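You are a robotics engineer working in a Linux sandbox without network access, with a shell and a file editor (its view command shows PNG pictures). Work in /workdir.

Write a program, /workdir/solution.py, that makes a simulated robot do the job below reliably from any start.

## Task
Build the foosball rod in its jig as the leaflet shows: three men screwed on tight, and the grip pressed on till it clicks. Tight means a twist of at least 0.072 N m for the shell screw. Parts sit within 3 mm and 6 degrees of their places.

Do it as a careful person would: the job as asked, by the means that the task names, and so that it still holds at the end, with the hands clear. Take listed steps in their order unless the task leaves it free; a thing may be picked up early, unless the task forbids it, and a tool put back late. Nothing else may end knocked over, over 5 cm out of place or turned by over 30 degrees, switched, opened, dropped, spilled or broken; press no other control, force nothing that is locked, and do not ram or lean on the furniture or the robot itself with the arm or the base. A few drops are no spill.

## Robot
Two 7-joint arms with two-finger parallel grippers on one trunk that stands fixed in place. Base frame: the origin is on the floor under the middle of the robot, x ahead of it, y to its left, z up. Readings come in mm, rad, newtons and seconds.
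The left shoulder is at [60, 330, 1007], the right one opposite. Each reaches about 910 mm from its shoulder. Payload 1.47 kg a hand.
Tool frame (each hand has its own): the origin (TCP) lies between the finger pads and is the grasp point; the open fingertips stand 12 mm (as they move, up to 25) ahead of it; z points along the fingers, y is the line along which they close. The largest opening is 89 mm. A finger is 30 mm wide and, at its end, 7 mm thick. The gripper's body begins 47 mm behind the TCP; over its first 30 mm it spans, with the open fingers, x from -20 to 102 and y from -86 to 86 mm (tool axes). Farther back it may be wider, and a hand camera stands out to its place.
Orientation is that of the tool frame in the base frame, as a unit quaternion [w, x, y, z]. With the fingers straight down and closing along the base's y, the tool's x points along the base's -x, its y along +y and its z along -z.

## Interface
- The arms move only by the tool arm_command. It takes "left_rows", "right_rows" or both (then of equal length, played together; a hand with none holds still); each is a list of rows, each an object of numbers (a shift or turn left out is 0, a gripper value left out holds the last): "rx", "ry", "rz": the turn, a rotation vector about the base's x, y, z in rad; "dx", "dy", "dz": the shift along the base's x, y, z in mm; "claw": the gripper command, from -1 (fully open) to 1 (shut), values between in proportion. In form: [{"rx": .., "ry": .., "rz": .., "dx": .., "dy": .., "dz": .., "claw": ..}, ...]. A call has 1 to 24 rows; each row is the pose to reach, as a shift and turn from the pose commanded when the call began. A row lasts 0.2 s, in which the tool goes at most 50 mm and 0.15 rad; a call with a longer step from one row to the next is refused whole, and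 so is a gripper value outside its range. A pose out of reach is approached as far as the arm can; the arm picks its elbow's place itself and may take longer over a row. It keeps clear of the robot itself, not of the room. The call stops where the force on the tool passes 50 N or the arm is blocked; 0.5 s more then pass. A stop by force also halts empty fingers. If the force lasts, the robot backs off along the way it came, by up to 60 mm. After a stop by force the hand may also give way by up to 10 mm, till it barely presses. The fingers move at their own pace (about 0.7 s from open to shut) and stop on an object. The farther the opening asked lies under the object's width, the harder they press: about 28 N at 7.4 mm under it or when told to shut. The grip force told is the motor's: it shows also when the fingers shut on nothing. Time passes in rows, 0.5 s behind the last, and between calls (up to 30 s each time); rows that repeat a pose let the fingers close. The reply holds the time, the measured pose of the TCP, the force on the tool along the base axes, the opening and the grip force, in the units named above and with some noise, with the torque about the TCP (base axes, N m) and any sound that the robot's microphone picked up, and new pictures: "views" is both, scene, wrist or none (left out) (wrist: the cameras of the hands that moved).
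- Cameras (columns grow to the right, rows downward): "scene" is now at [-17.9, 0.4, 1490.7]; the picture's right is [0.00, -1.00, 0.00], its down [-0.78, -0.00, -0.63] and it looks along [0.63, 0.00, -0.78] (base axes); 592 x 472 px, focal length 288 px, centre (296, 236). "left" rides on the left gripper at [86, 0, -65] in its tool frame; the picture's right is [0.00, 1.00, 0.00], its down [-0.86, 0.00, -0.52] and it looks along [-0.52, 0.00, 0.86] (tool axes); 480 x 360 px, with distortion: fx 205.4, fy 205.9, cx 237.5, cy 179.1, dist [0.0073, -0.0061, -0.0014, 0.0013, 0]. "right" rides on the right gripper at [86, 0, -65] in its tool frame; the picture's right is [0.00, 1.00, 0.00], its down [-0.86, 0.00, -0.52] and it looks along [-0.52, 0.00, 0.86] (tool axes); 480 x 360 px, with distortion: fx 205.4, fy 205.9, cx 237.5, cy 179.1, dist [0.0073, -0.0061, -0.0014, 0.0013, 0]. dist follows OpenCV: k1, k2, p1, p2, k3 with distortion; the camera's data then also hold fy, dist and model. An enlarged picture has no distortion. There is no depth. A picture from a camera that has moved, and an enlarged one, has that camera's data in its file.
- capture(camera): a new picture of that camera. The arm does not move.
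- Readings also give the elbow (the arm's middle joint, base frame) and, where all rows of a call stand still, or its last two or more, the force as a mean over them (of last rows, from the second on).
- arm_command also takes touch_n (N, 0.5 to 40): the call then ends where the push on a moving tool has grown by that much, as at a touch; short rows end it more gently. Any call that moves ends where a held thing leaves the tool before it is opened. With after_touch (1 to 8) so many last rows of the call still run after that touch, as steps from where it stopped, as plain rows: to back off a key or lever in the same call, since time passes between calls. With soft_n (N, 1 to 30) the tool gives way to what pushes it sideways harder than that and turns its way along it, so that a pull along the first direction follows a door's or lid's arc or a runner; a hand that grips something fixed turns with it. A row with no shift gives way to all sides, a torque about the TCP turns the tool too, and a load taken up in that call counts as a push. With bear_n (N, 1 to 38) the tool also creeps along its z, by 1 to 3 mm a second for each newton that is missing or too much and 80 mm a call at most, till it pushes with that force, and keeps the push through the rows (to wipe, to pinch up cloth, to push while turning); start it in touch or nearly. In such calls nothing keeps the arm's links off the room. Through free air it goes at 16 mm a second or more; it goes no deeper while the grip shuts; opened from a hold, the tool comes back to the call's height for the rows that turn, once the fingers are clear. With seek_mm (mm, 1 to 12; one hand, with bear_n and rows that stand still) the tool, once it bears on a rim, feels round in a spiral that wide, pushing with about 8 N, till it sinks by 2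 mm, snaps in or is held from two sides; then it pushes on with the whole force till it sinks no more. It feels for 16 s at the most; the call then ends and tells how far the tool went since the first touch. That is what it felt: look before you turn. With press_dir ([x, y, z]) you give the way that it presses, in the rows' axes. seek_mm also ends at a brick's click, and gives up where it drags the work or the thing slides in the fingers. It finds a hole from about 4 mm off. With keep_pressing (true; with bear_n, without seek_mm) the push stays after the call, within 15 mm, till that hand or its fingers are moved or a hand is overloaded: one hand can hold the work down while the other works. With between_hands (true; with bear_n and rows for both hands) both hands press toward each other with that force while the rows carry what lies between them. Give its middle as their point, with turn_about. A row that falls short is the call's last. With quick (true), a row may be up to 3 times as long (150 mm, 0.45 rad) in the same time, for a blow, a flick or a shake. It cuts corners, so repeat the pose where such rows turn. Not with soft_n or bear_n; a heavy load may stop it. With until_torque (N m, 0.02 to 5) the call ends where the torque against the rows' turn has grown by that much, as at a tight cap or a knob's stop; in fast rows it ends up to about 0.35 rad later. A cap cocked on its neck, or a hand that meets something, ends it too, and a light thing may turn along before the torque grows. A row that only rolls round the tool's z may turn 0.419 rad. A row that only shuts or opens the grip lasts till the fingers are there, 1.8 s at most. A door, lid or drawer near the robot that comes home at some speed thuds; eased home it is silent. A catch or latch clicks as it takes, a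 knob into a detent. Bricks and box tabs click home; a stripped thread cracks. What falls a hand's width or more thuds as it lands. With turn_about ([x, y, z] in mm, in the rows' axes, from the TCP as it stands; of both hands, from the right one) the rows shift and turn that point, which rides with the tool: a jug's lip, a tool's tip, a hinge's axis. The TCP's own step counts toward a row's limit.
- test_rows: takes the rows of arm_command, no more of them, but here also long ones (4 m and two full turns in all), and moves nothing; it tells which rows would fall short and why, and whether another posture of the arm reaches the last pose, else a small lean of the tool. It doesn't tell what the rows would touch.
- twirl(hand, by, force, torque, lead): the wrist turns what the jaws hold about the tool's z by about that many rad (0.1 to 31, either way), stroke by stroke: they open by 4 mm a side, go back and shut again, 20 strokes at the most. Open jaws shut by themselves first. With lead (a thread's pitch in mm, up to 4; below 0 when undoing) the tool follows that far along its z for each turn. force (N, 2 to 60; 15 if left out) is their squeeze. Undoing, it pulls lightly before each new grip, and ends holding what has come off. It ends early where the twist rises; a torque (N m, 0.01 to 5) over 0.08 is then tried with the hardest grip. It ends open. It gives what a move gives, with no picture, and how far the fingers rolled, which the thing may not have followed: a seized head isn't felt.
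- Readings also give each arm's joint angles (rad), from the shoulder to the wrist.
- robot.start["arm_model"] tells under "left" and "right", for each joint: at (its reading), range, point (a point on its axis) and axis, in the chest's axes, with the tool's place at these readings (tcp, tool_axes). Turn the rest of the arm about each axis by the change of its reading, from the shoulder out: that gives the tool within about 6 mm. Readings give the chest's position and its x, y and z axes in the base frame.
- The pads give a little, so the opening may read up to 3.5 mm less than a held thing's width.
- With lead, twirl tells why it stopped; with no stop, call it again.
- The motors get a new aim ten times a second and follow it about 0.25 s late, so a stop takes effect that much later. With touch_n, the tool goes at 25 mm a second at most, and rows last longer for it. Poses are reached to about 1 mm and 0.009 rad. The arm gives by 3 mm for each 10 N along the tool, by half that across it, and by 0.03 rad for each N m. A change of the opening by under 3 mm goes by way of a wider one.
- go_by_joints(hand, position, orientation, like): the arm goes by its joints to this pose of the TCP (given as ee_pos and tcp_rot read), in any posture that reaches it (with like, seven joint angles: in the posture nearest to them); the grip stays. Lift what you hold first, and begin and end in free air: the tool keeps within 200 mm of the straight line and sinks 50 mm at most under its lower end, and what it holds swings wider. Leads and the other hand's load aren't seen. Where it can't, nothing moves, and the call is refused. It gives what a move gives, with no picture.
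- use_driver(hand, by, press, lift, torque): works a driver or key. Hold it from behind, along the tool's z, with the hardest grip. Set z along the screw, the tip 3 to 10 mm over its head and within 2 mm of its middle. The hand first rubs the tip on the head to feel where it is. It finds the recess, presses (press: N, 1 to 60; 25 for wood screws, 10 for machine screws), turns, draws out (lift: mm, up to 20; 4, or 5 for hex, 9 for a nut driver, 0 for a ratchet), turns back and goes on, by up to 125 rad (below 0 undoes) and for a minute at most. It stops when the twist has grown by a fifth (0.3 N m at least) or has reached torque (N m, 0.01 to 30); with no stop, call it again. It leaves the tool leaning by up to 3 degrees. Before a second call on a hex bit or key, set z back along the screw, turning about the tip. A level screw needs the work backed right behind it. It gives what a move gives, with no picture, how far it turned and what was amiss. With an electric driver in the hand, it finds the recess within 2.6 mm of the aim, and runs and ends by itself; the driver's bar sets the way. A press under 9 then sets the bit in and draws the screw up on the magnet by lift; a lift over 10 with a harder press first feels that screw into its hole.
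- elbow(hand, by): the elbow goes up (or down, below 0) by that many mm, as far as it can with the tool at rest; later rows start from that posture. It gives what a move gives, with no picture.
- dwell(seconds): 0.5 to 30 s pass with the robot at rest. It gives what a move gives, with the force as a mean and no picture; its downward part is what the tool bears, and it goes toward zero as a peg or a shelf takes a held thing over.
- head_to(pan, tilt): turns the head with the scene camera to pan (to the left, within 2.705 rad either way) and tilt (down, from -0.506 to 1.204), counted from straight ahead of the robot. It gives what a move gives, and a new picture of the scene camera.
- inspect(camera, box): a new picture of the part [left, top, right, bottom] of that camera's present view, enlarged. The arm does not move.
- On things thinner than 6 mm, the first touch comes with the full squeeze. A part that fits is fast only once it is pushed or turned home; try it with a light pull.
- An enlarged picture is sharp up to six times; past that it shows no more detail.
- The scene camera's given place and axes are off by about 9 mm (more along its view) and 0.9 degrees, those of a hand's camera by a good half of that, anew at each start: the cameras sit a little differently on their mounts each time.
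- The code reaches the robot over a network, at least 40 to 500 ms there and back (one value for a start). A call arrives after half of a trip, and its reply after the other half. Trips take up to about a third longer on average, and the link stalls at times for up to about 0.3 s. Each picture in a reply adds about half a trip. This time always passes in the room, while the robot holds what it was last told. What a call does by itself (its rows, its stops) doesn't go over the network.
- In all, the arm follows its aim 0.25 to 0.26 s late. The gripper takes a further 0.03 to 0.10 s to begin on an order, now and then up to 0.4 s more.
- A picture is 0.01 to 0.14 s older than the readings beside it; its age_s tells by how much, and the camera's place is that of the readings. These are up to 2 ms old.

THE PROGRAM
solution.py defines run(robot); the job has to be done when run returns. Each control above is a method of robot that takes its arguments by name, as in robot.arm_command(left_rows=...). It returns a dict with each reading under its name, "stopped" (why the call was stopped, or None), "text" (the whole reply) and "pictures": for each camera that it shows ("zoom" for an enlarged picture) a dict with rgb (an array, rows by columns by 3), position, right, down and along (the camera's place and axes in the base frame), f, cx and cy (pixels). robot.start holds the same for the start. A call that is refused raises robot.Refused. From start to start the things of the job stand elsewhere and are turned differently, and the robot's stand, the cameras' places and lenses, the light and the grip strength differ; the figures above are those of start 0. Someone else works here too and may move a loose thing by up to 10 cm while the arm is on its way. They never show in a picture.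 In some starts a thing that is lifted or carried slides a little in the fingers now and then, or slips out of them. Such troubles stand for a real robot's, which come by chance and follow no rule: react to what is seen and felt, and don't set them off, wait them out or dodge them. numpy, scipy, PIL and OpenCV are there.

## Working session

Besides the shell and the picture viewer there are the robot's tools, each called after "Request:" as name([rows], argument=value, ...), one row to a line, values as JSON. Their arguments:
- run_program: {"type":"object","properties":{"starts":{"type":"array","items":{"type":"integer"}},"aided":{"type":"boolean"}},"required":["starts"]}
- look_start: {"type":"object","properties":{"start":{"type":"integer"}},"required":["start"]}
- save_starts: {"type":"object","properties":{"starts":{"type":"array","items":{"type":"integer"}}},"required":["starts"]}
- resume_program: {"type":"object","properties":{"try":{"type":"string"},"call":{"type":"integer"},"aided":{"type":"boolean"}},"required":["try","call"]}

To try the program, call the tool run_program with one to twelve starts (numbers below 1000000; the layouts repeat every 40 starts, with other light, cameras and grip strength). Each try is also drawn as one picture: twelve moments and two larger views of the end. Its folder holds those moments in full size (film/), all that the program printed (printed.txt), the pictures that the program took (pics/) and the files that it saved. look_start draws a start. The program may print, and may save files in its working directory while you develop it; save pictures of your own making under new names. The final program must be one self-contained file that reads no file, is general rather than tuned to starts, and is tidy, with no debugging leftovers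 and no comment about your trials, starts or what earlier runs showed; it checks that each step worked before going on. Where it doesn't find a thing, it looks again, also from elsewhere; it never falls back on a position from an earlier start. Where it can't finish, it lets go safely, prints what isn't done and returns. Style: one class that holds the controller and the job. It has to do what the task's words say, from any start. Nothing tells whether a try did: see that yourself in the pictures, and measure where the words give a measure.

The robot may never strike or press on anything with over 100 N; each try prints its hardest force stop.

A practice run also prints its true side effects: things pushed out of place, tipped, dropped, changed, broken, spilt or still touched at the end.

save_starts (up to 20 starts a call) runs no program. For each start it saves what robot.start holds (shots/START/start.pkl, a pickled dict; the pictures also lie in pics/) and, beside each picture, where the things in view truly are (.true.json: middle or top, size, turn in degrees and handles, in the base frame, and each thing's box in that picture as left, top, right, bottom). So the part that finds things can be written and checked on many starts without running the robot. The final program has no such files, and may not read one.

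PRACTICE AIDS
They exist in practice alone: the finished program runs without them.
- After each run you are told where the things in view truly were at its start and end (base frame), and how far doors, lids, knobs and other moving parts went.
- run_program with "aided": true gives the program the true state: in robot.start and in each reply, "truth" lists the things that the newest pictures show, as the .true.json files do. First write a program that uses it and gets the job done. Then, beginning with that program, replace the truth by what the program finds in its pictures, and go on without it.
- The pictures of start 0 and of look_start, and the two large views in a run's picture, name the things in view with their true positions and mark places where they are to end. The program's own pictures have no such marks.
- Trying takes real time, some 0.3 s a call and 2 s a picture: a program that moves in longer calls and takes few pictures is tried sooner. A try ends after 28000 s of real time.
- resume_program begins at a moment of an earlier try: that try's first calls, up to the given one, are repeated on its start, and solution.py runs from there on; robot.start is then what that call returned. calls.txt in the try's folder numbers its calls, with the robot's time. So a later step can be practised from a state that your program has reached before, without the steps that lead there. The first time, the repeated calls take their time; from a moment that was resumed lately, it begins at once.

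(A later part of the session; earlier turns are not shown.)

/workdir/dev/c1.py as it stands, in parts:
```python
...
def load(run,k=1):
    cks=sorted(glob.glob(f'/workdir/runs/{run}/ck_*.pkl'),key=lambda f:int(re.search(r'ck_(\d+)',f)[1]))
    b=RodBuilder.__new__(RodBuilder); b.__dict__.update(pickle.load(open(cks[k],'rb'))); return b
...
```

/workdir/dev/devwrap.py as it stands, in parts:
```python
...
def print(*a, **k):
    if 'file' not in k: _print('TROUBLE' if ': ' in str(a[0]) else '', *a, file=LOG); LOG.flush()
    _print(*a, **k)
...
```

```bash
cd /workdir/dev; cat x13.py; echo ------; cat devwrap.py; echo -----; cat xfull.py; echo ----; cat c1.py; cat mk.sh; cat lg.py
```

```text
NEST_CORNER, NEST_TILT = np.array([23.0, 16.0, -SHELL_THICK]), np.array([-0.08, 0.05, 0.0])
PECKS = np.vstack([np.zeros((2, 2)), ring(1.4, 6), ring(2.7, 12)])
def tuck_in(self, hand, home):
    in_hand, axes = self.held[hand].in_hand, home[:3, :3]
    tilted = home @ pose(NEST_CORNER, turn(NEST_TILT)) @ pose(-NEST_CORNER) @ inverse(in_hand)
    def where(tag): note('   ', tag, apply(inverse(self.home(0.0)), apply(self.held_pose(hand), NEST_CORNER)) - NEST_CORNER, self.force(hand))
    for back in (2.5, 4.5):
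        start = shifted(tilted, axes @ (-back - 0.5, -back, 6))
        self.go({hand: start}, step=10)
        self.settle(hand, start, 0.8)
        self.nudge(hand, -UP * 9, step=1.5, touch_n=2.5); where('down')
        if (self.tool(hand) - tilted)[2, 3] < 2.4:
            break
    self.nudge(hand, UP * 0.5)
    for axis in (1, 0):
        self.nudge(hand, axes[:, axis] * 9, step=1, touch_n=3); where('side')
    corner = apply(self.held_pose(hand), NEST_CORNER) - self.tool(hand)[:3, 3]
    rows = [make_row(pose(), pose(axes @ (0.6, 0.6, 0), turn(axes @ NEST_TILT * -share))) for share in np.linspace(0, 1, 7)]
    self.call("arm_command", **{hand + "_rows": rows}, turn_about=corner.tolist(), touch_n=8); where('flat')
    self.nudge(hand, -UP * 8, step=1, touch_n=5); where('end')
    return self.held_pose(hand)[2, 3] - home[2, 3]
def peck(self, hand, place, way, rim):
    in_hand = self.held[hand].in_hand
    goal = place @ inverse(in_hand)
    across = np.linalg.svd(way[None])[2][1:]
    self.go({hand: shifted(goal, -way * (rim + 3))}, step=10)
    for k, offset in enumerate(PECKS @ across):
        self.settle(hand, shifted(goal, offset - way * (rim + 2.5)), 0.4, apply(in_hand, (0, 0, 0)), 1 - 0.6 * np.abs(way))
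        self.nudge(hand, way * (rim + 5), step=1.5, touch_n=3)
        short = way @ (goal - self.tool(hand))[:3, 3]
        note('    peck', self.in_jig(self.held_pose(hand)[:3, 3]))
        if short < rim - 1.4: break
        self.nudge(hand, -way * 3)
    return k, short
def run(robot):
    b = make_builder(robot)
    try:
        b.prepare()
        home = b.home(0.0)
        for kind, offs in (('back', ((1.5,1.5),(-2,-1.5),(1,-2),(-2,1.5),(3,3),(0,0))), ('front', ((2,-1.5),(-1,2.5),(0,0)))):
            hand = b.fetch(kind, [(0, home)]).hand
            shell = b.held[hand]
            b.carry(hand, shifted(home, UP * 30 + b.jig[:3, 1] * 65 * SIDE[hand]))
            b.look_in_hand(hand)
            b.go({hand: shifted(home, UP * 30) @ inverse(shell.in_hand)})
            for off in offs:
                t = b.readings['time']
                k, short = (0, tuck_in(b, hand, shifted(home, (*off, 0)))) if kind == 'back' else peck(b, hand, shifted(home, (*off, 0)), -UP, 4.3)
                note('TRIAL', hand, kind, off, 'turns', k, 'short', round(short, 1), 'at', b.in_jig(b.held_pose(hand)[:3, 3]), round(b.readings['time'] - t))
                if off != (0, 0): b.nudge(hand, UP * 9, step=3)
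            b.let_go(hand)
            b.refit(hand, kind, home, (2, 2, 2, 0.1, 0.1, 0.05), 8)
            shell.pose, shell.done = home, True
    except Exception:
        print(traceback.format_exc())
------


# ---- development only
import pickle, sys, time, traceback, json
np.set_printoptions(suppress=True, precision=2, linewidth=200)
def note(*a):
    print(*a, file=LOG); LOG.flush()
class Spy:
    def __init__(s, robot, n=0):
        s.r, s.n, s.start, s.Refused = robot, n, robot.start, robot.Refused
    def __getattr__(s, name):
        f = getattr(s.r, name)
        def g(**k):
            try:
                o = f(**k)
            except s.Refused as e:
                note('   REFUSED', name, e); raise
            s.n += 1
            hs = [h for h in HANDS if (h + '_rows' in k or k.get('hand') == h) and h + '_ee_pos' in o]
            opts = {a: b for a, b in k.items() if 'rows' not in a}
            t = ' '.join(f"{h[0]}x{len(k.get(h+'_rows',[]))} {np.round(o[h+'_ee_pos'],1).tolist()} F{o[h+'_contact_force']} T{o[h+'_ft_torque']} w{o[h+'_gripper_width']} g{o[h+'_grasp_force']}" + (f" q{np.round(o[h+'_joint angles'],2).tolist()}" if len(k.get(h+'_rows',[]))>5 else '') for h in hs)
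            extra = [l for l in o['text'].split('\n') if not l.startswith(('left_', 'right_', 'time:', 'chest', 'head pan', 'stopped', 'left joints allow', 'right joints allow')) and l != o.get('stopped')] if name not in ('inspect', 'capture', 'head_to') else ''
            note(f"   #{s.n} t{o.get('time',0):.0f} {name.replace('arm_command','')} {opts or ''} {t}", 'STOP:' + o['stopped'].replace('the force on the tool changed by as much as was asked','touch')[:160] if o.get('stopped') else '', ' | '.join(extra)[:400])
            return o
        return g
def checkpoint(b, tag=''):
    d = {k: v for k, v in b.__dict__.items() if k not in ('robot','steps')}
    d['readings'] = {k: v for k, v in d['readings'].items() if k != 'pictures'}
    pickle.dump(d, open(f'ck_{b.robot.n}.pkl', 'wb')); note('CHECKPOINT', b.robot.n, tag)
def make_builder(robot, resume=None):
    global LOG
    LOG = open('log.txt', 'w')
    if resume:
        import glob
        b = RodBuilder.__new__(RodBuilder)
        b.__dict__.update(pickle.load(open(glob.glob(f'/workdir/runs/{resume[0]}*/ck_{resume[1]}.pkl')[0], 'rb')))
        b.robot = Spy(robot, resume[1]); b.readings.update(robot.start)
        return b
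    return RodBuilder(Spy(robot))
def debug_fit(view, kind, guess, place, share, b):
    im = view.rgb.copy(); pts, n = outline(view, MODELS[kind], place)
    for p in project(view, apply(place, pts)): cv2.circle(im, tuple(np.round(p*16).astype(int)), 10, (0,255,0), -1, cv2.LINE_AA, 4)
    cv2.imwrite(f'fit_{b.robot.n:04d}.jpg', im[..., ::-1])
    pickle.dump((view, kind, guess, place, b.jig), open(f'fit_{b.robot.n:04d}.pkl', 'wb'))
    d = inverse(guess) @ place
    note(f'FIT {kind} {share:.2f} moved', d[:3,3], np.round(turn_vector(d[:3,:3])*1000).astype(int), 'in jig', np.round(b.in_jig(place[:3,3]),1))
def spy_on(name, after=None, before=None):
    f = getattr(RodBuilder, name)
    def g(b, *a, **k):
        if before: before(b, *a, **k)
        o = f(b, *a, **k)
        if after: after(b, o, *a, **k)
        return o
    setattr(RodBuilder, name, g)
spy_on('refit', lambda b, o, hand, kind, guess, *a, **k: debug_fit(o.view, kind, guess, o.pose, o.share, b))
spy_on('slide_in', lambda b, o, hand, *a, **k: note('SLID short', round(o, 2), b.in_jig(b.held_pose(hand)[:3,3])))
spy_on('feel_height', lambda b, o, *a, **k: note('HEIGHT', round(o, 2)))
spy_on('twist_felt', lambda b, o, hand, head: note('TWIST', round(o, 3), 'tip', b.in_jig(apply(b.held_pose(hand), DRIVER_TIP)), 'az', round(np.arctan2(b.tool(hand)[1,2], b.tool(hand)[0,2]), 2)))
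spy_on('survey', lambda b, o: note('SURVEY', [(t.kind, *np.round(b.in_jig(middle_of(t))[:2]).astype(int).tolist(), round(float(t.share), 2)) for t in b.things if not t.done and hasattr(t, 'share')], len(b.clutter)))
spy_on('calibrate', lambda b, o, hand: note('CAL', b.jig[:3,3], round(yaw_of(b.jig), 4), b.mount_error[hand]*[1,1,1,1000,1000,1000]))
spy_on('pick', before=lambda b, p: note('PICK', p.thing.kind, p.hand, round(p.cost, 1), 'at', np.round(b.in_jig(middle_of(p.thing))), 'to', np.round(b.in_jig(p.goal[:3,3]))))
spy_on('attempt', before=lambda b, name, step: (checkpoint(b, f'== {name} (real {time.time()-T0:.0f} s)')))
T0 = time.time()
_print = print
def print(*a, **k):
    if 'file' not in k: _print('TROUBLE' if ': ' in str(a[0]) else '', *a, file=LOG); LOG.flush()
    _print(*a, **k)
def run_from(robot, resume=None, first=None, last=None):
    b = make_builder(robot, resume)
    if first or last:
        steps = list(b.steps()); names = [n for n, _ in steps]
        steps = steps[names.index(first) if first else 0:names.index(last)+1 if last else None]
        b.steps = lambda: steps
    try:
        b.run()
    except Exception:
        print(traceback.format_exc())
    return b
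def shot(b, hand, head, tag):
    v=b.look(hand,head+corners(*[(-12,12)]*3)); c=np.round(project(v,head)).astype(int)
    o=np.clip(c-(60,75),0,(360,240)); im=cv2.resize(v.rgb[o[1]:o[1]+120,o[0]:o[0]+120],None,fx=2,fy=2,interpolation=cv2.INTER_CUBIC)
    tip=apply(b.held_pose(hand),DRIVER_TIP)
    for p,c in ((tip,(0,255,0)),(head,(0,255,255))):
        q=(project(v,p)-o+.5)*2-.5; cv2.circle(im,tuple(np.round(q).astype(int)),2,c,-1)
    cv2.imwrite(f'shot_{b.robot.n:04d}.png',im[...,::-1])
    tr=[(x['centre'],x['yaw']) for x in b.readings.get('truth',[]) if 'shell screw' in x['name'] and np.linalg.norm((x['centre']-head)[:2])<6]
    note(tag,'tip-head',tip-head,tr)
spy_on('set_driver', lambda b, o, hand, nest, az: shot(b, hand, o, 'SET'))
spy_on('sweep', lambda b, o, hand, head, az: shot(b, hand, head, 'SWEPT'))
-----
ATTEMPTS, SWEEPS = 3, 4
def run(robot):
    run_from(robot)
----
import pickle,glob,re,sys
src=''.join(open(f'/workdir/dev/{p}.py').read() for p in ('p1_geo','p2_models','p3_core','p4_job'))
exec(src)
np.set_printoptions(suppress=True,precision=2,linewidth=200)
def load(run,k=1):
    cks=sorted(glob.glob(f'/workdir/runs/{run}/ck_*.pkl'),key=lambda f:int(re.search(r'ck_(\d+)',f)[1]))
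    b=RodBuilder.__new__(RodBuilder); b.__dict__.update(pickle.load(open(cks[k],'rb'))); return b
if __name__=='__main__':
  for s in (0,1,3,5,6,7,8,9):
    b=load(f'031_start{s}')
    print('start',s,b.jig[:3,3],round(yaw_of(b.jig)*1000,1))
    for cam in HANDS:
        r=[(project(make_view(p,b.mount_error[c]),apply(b.jig,LABELS[i]))-px)/pixels_per_mm(make_view(p),apply(b.jig,LABELS[i])) for c,p,i,px in b.sightings if c==cam]
        print('  ',cam,b.mount_error[cam]*[1,1,1,1e3,1e3,1e3],'n',len(r),'res mm',np.linalg.norm(r,axis=1))
#!/bin/bash
cd /workdir/dev; cat p1_geo.py <(echo; echo) p2_models.py p3_core.py $( [ -f p4_job.py ] && echo p4_job.py ) devwrap.py $1 > ../solution.py; python3 -c "import ast;ast.parse(open('/workdir/solution.py').read())"
import sys,re,glob
# lg.py RUN [from to [brief]]
for f in sorted(glob.glob(f'/workdir/runs/{sys.argv[1]}*/log.txt')):
  a,b=(int(sys.argv[2]),int(sys.argv[3])) if len(sys.argv)>3 else (0,1e9)
  brief=len(sys.argv)<4 or len(sys.argv)>4
  n=0; print('#####',f)
  for l in open(f):
    m=re.match(r'\s+#(\d+)',l)
    if m: n=int(m.group(1))
    if l.startswith('CHECKPOINT'): n=int(l.split()[1])
    if not a<=n<=b or 'inspect' in l: continue
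    if brief and m and not re.search('STOP(?!.*touch)|reach|heard|sound|twirl|seek',l): continue

    l=re.sub(r"go_by_joints \{'hand': '(\w+)'.*?\}",r'joints',l)
    l=re.sub(r"'turn_about': \[[^\]]*\]",'',l); l=re.sub(r"'press_dir': \[[^\]]*\]",'',l)
    l=l.replace(', ',',').replace('stopped in ','').replace("; the rest was not run",'').replace("; the commanded pose now lies on the row's line,as far along as the tool got",'')
    l=re.sub(r'\s+',' ',l).replace('[ ','[')
    print((l.strip() if m else f'[{n}] '+l.strip())[:400 if 'twirl' in l or 'seek' in l or 'SURVEY' in l else 210])
```

```bash
cd /workdir; grep -h "SLID" runs/031_start*/log.txt | awk '{print $3}' | tr '\n' ' '; echo; grep -h SURVEY runs/031_start9/log.txt | cut -c1-500; grep -n "CHECKPOINT" runs/031_start9/log.txt | cut -c1-120; cat runs/031_start9/printed.txt | tail -5
```

```text
0.65 -0.3 4.28 3.88 2.37 0.59 -0.58 0.67 1.0 0.64 0.8 -1.0 -1.41 -1.9 11.38 11.47 -1.36 -0.55 -0.13 -0.47 1.01 0.47 0.28 -2.15 -0.71 -1.75 -0.18 -0.39 -0.66 1.09 1.3 0.59 -2.4 -1.54 -1.4 -0.55 -0.61 -0.3 1.86 1.69 0.76 -2.39 -2.59 -1.42 12.34 12.05 -2.28 0.36 3.58 0.23 0.57 3.96 -0.27 -0.64 -0.05 1.15 1.4 1.71 -1.16 -0.25 0.73 -1.97 
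SURVEY [('driver', -159, -90, 0.95), ('back', -120, 380, 1.0), ('back', -60, 497, 1.0), ('grip', 10, -414, 1.0), ('front', -40, -569, 0.99), ('front', -118, -294, 0.98), ('back', -97, 284, 0.97), ('front', -121, -403, 0.96), ('screw', -181, 182, 0.86), ('screw', -113, 66, 0.81), ('screw', 163, 221, 0.79)] 7529
SURVEY [('driver', -161, -82, 0.94), ('grip', 72, -512, 0.94), ('screw', 163, 221, 0.76)] 7529
1:CHECKPOINT 0 == finding the jig (real 0 s)
60:CHECKPOINT 55 == the left back shell (real 65 s)
90:CHECKPOINT 79 == the middle back shell (real 102 s)
119:CHECKPOINT 102 == the right back shell (real 130 s)
164:CHECKPOINT 139 == the rod (real 227 s)
207:CHECKPOINT 177 == the right front shell (real 292 s)
240:CHECKPOINT 203 == the middle front shell (real 361 s)
275:CHECKPOINT 231 == the left front shell (real 444 s)
307:CHECKPOINT 256 == inserting the middle screw (real 536 s)
338:CHECKPOINT 281 == running down the middle screw (real 607 s)
381:CHECKPOINT 319 == tightening the middle screw (real 1056 s)
1098:CHECKPOINT 715 == inserting the left screw (real 1932 s)
1123:CHECKPOINT 734 == running down the left screw (real 1968 s)
1165:CHECKPOINT 771 == tightening the left screw (real 2296 s)
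1310:CHECKPOINT 891 == inserting the right screw (real 2581 s)
1336:CHECKPOINT 911 == running down the right screw (real 2603 s)
1370:CHECKPOINT 941 == tightening the right screw (real 2812 s)
1444:CHECKPOINT 1001 == the grip (real 2984 s)
tightening the left screw: the screwdriver sticks in the screw
The rod is built.
```

View /workdir/start0/pics/000_scene.png

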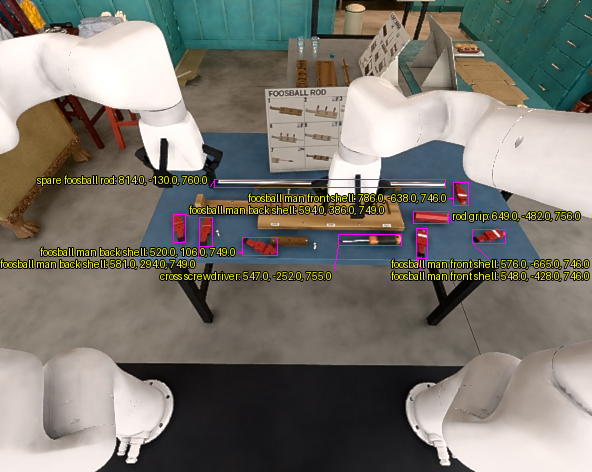

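```bash
cd /workdir; python3 dev/lg.py 031_start9 975 1001 | cut -c1-230; python3 dev/lg.py 031_start9 812 845 | cut -c1-200
```

```text
##### /workdir/runs/031_start9/log.txt
#975 t1918 dwell {'seconds': 0.5} stops so far: 1
#976 t1920 dwell {'seconds': 0.5} stops so far: 1
#977 t1921 dwell {'seconds': 0.5} stops so far: 1
#978 t1922 dwell {'seconds': 0.5} stops so far: 1
[978] TWIST 0.097 tip [-18.54 -193.75 27.95] az -1.06
#979 t1925 {'bear_n': 10,,'keep_pressing': True,} lx6 [569.7,-260.9,950.4] F[-0.4,2.1,10.0] T[0.2,0.06,0.17] w33.6 g28.0 q[0.76,1.02,-0.28,1.23,-1.02,-0.82,0.93] stops so far: 1
#980 t1926 dwell {'seconds': 0.5} stops so far: 1
#981 t1927 dwell {'seconds': 0.5} stops so far: 1
#982 t1929 dwell {'seconds': 0.5} stops so far: 1
#983 t1930 dwell {'seconds': 0.5} stops so far: 1
#984 t1931 dwell {'seconds': 0.5} stops so far: 1
[984] TWIST 0.12 tip [-19.19 -193.59 28.06] az -1.25
#985 t1933 {'bear_n': 10,,'keep_pressing': True,} lx6 [570.9,-261.1,950.2] F[-1.8,1.2,10.4] T[0.13,0.18,0.16] w33.6 g28.0 q[0.63,1.31,-0.27,0.59,-1.4,-0.91,1.38] left hand out of reach,approached as far as the 
#986 t1935 dwell {'seconds': 0.5} stops so far: 1
#987 t1936 dwell {'seconds': 0.5} stops so far: 1
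#988 t1937 dwell {'seconds': 0.5} stops so far: 1
#989 t1939 dwell {'seconds': 0.5} stops so far: 1
#990 t1940 dwell {'seconds': 0.5} stops so far: 1
[990] TWIST 0.162 tip [-19.66 -194.26 27.85] az -1.42
#991 t1942 {'bear_n': 10,,'keep_pressing': True,} lx7 [570.7,-261.3,950.1] F[0.5,1.3,8.6] T[0.01,0.0,0.0] w32.9 g27.9 q[0.69,1.11,-0.24,1.03,-1.19,-0.85,1.06] left hand out of reach,approached as far as the arm
[992] SWEPT tip-head [1.02 -3.36 -1.68] [([574.0,-270.0,775.0],26.0)]
#993 t1944 {'touch_n': 3} lx8 [570.5,-259.0,955.3] F[-0.1,-0.8,-0.7] T[0.01,0.02,-0.01] w32.9 g27.7 q[0.7,1.08,-0.24,1.06,-1.2,-0.84,1.08] stops so far: 1
#994 t1946 lx4 [571.6,-259.2,981.6] F[-0.1,0.7,-0.5] T[0.0,0.0,-0.04] w32.9 g27.6 stops so far: 1
#995 t1948 lx8 [565.1,-262.3,996.2] F[-1.3,-0.5,-0.4] T[0.01,0.01,0.01] w32.9 g27.9 q[1.16,0.78,-0.5,1.66,-0.31,-0.58,0.57] stops so far: 1
#996 t1952 joints lx0 [488.4,-170.4,1017.5] F[0.0,-0.1,-0.2] T[-0.03,-0.03,-0.01] w32.9 g28.2 stops so far: 1
#997 t1954 lx7 [434.0,-188.2,822.9] F[-0.4,0.4,-1.9] T[-0.06,-0.01,-0.02] w32.9 g27.9 q[1.09,0.92,-0.18,1.08,0.03,1.33,-0.6] stops so far: 1
#998 t1956 lx4 [432.7,-188.4,780.6] F[0.2,0.3,-1.7] T[-0.06,-0.01,-0.02] w32.9 g27.7 stops so far: 1
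#999 t1958 {'touch_n': 2.5} lx7 [433.0,-188.8,768.4] F[0.6,0.2,0.3] T[-0.09,0.01,0.02] w32.9 g27.8 q[1.08,0.98,-0.16,1.13,0.02,1.22,-0.6] STOP:row 7 (left hand): touch stops so far: 1
#1000 t1960 lx1 [433.0,-188.9,768.4] F[-0.6,-0.2,0.3] T[-0.02,0.02,-0.01] w41.6 g0.0 stops so far: 1
#1001 t1961 lx5 [433.6,-187.8,813.5] F[0.6,-0.1,0.0] T[-0.01,0.02,0.01] w41.6 g0.1 stops so far: 1
[1001] CHECKPOINT 1001 == the grip (real 2984 s)
[1001] PICK grip right 0.3 at [72. -512. -2.] to [-0. -514. 12.]
##### /workdir/runs/031_start9/log.txt
#812 t1518 dwell {'seconds': 0.5} stops so far: 1
#813 t1519 dwell {'seconds': 0.5} stops so far: 1
#814 t1521 dwell {'seconds': 0.5} stops so far: 1
#815 t1522 dwell {'seconds': 0.5} stops so far: 1
#816 t1523 dwell {'seconds': 0.5} stops so far: 1
[816] TWIST 0.093 tip [-17.63 187.3 28.41] az -0.8
#817 t1525 {'bear_n': 10,,'keep_pressing': True,} lx6 [567.7,116.9,950.7] F[-0.5,-0.6,10.5] T[-0.06,0.09,0.11] w33.3 g27.8 q[0.15,0.53,-0.22,2.22,-1.14,-1.2,0.42] stops so far: 1
#818 t1527 dwell {'seconds': 0.5} stops so far: 1
#819 t1528 dwell {'seconds': 0.5} stops so far: 1
#820 t1530 dwell {'seconds': 0.5} stops so far: 1
#821 t1531 dwell {'seconds': 0.5} stops so far: 1
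#822 t1532 dwell {'seconds': 0.5} stops so far: 1
[822] TWIST 0.109 tip [-18.56 187.39 28.55] az -1.0
#823 t1534 {'bear_n': 10,,'keep_pressing': True,} lx6 [569.6,117.5,950.7] F[-2.0,0.2,9.8] T[-0.05,0.26,0.19] w33.3 g27.2 q[0.1,0.65,-0.22,1.98,-1.39,-1.29,0.56] stops so far: 1
#824 t1536 dwell {'seconds': 0.5} stops so far: 1
#825 t1537 dwell {'seconds': 0.5} stops so far: 1
#826 t1538 dwell {'seconds': 0.5} stops so far: 1
#827 t1540 dwell {'seconds': 0.5} stops so far: 1
#828 t1541 dwell {'seconds': 0.5} stops so far: 1
[828] TWIST 0.168 tip [-18.68 186.98 28.54] az -1.2
#829 t1544 {'bear_n': 10,,'keep_pressing': True,} lx8 [567.5,116.6,950.5] F[0.3,0.6,9.1] T[-0.01,-0.08,-0.16] w33.3 g27.6 q[0.16,0.49,-0.19,2.3,-1.04,-1.18,0.36] stops so far: 1
[830] SWEPT tip-head [1. -2.4 -1.09] [([574.0,110.0,775.0],-50.0)]
#831 t1546 {'touch_n': 3} lx8 [567.4,117.2,950.6] F[1.0,-0.5,-0.9] T[-0.12,-0.13,-0.09] w33.3 g27.4 q[0.16,0.49,-0.19,2.3,-1.04,-1.18,0.36] STOP:row 6 (left hand): touch stops so far: 1
#832 t1547 {'touch_n': 3} lx8 [567.9,116.2,950.6] F[1.7,0.1,-2.0] T[-0.02,-0.2,-0.02] w33.3 g27.5 q[0.16,0.49,-0.19,2.3,-1.04,-1.17,0.37] STOP:row 2 (left hand): touch stops so far: 1
#833 t1549 {'touch_n': 3} lx8 [568.8,115.9,950.7] F[1.4,0.2,-1.1] T[-0.06,-0.14,-0.05] w33.3 g27.6 q[0.16,0.48,-0.19,2.3,-1.04,-1.16,0.38] STOP:row 2 (left hand): touch stops so far: 1
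#834 t1550 {'bear_n': 10,,'keep_pressing': True,} lx3 [566.6,115.6,950.4] F[-0.5,-0.6,10.4] T[-0.01,0.0,-0.09] w33.3 g27.6 stops so far: 1
#835 t1552 {'touch_n': 3} lx8 [566.9,117.0,950.7] F[0.8,-1.1,-0.8] T[-0.13,-0.15,-0.04] w33.3 g27.2 q[0.19,0.45,-0.18,2.38,-0.92,-1.15,0.31] STOP:row 6 (left hand): touch stops so far: 1
#836 t1554 {'touch_n': 3} lx8 [567.7,115.9,951.0] F[0.8,-0.1,-2.8] T[-0.01,-0.08,-0.03] w33.3 g27.1 q[0.19,0.44,-0.18,2.38,-0.91,-1.13,0.31] STOP:row 3 (left hand): touch stops so far: 1
#837 t1555 {'touch_n': 3} lx8 [567.7,115.8,951.7] F[1.0,-0.5,0.7] T[-0.02,-0.08,0.02] w33.3 g27.2 q[0.19,0.44,-0.18,2.38,-0.91,-1.13,0.31] STOP:row 3 (left hand): touch stops so far: 1
#838 t1556 {'bear_n': 10,,'keep_pressing': True,} lx3 [567.9,115.3,951.1] F[0.5,0.2,8.4] T[0.01,0.0,-0.16] w33.3 g27.5 stops so far: 1
#839 t1558 lx4 [566.2,114.8,971.3] F[0.4,-0.2,-0.6] T[0.01,0.0,-0.04] w33.3 g27.5 stops so far: 1
#840 t1560 lx7 [564.5,115.6,996.2] F[0.8,0.6,-0.4] T[-0.02,0.04,-0.05] w33.3 g27.9 q[0.48,0.17,-0.09,2.63,-0.02,-0.95,0.02] stops so far: 1
#841 t1564 joints lx0 [453.8,161.1,1017.3] F[-0.5,-0.3,-0.1] T[0.03,-0.06,-0.01] w33.3 g27.2 stops so far: 1
[841] TROUBLE tightening the left screw: the screwdriver sticks in the screw
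#842 t1567 lx12 [434.2,-188.6,815.9] F[-0.2,-0.3,-1.8] T[-0.02,0.01,-0.02] w33.3 g27.6 q[0.84,0.94,0.26,1.07,-0.33,1.35,-0.43] stops so far: 1
#843 t1569 lx4 [434.4,-186.9,778.8] F[-0.3,-0.1,0.2] T[-0.06,0.02,-0.03] w33.3 g27.5 stops so far: 1
#844 t1571 {'touch_n': 2.5} lx7 [434.7,-186.9,767.8] F[-0.7,0.4,0.0] T[-0.05,-0.02,-0.01] w33.3 g27.7 q[0.84,1.0,0.25,1.11,-0.34,1.26,-0.42] STOP:row 6 (left hand): touch stops so far: 1
#845 t1572 lx1 [434.8,-186.9,767.9] F[0.3,-1.0,0.4] T[0.01,0.01,-0.04] w41.1 g0.0 stops so far: 1
```

```bash
cd /workdir; ls shots | tr '\n' ' '; python3 - <<'E'
import json,glob,collections
c=collections.Counter()
for f in sorted(glob.glob('shots/*/pics/*scene*.true.json')):
    d=json.load(open(f))
    for t in (d if isinstance(d,list) else d.get('things',[])): c[t['name']]+=1
print(c)
print(open(f).read()[:600])
E
cat dev/lay.py | head -30
```

```text
0 1 10 11 12 13 14 15 16 17 18 19 2 20 21 22 23 24 25 26 27 28 29 3 4 5 6 7 8 9 Counter({'foosball man back shell': 90, 'foosball man front shell': 90, 'shell screw': 88, 'spare foosball rod': 30, 'rod grip': 30, 'cross screwdriver': 30})
{"time_s": 0.0, "things": [{"name": "foosball man back shell", "centre": [492.0, 207.0, 749.0], "size": [32.0, 121.0, 18.0], "yaw": -112.0, "tilt": 0, "foot_top_z": [740.0, 758.0], "box": [204, 238, 225, 269]}, {"name": "foosball man front shell", "centre": [471.0, -372.0, 747.0], "size": [32.0, 121.0, 13.0], "yaw": -111.0, "tilt": 0, "foot_top_z": [740.0, 753.0], "box": [379, 229, 390, 257]}, {"name": "foosball man back shell", "centre": [468.0, 299.0, 749.0], "size": [32.0, 121.0, 18.0], "yaw": -78.0, "tilt": 0, "foot_top_z": [740.0, 758.0], "box": [180, 247, 192, 279]}, {"name": "foosball m
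import json,glob,numpy as np
import matplotlib
```

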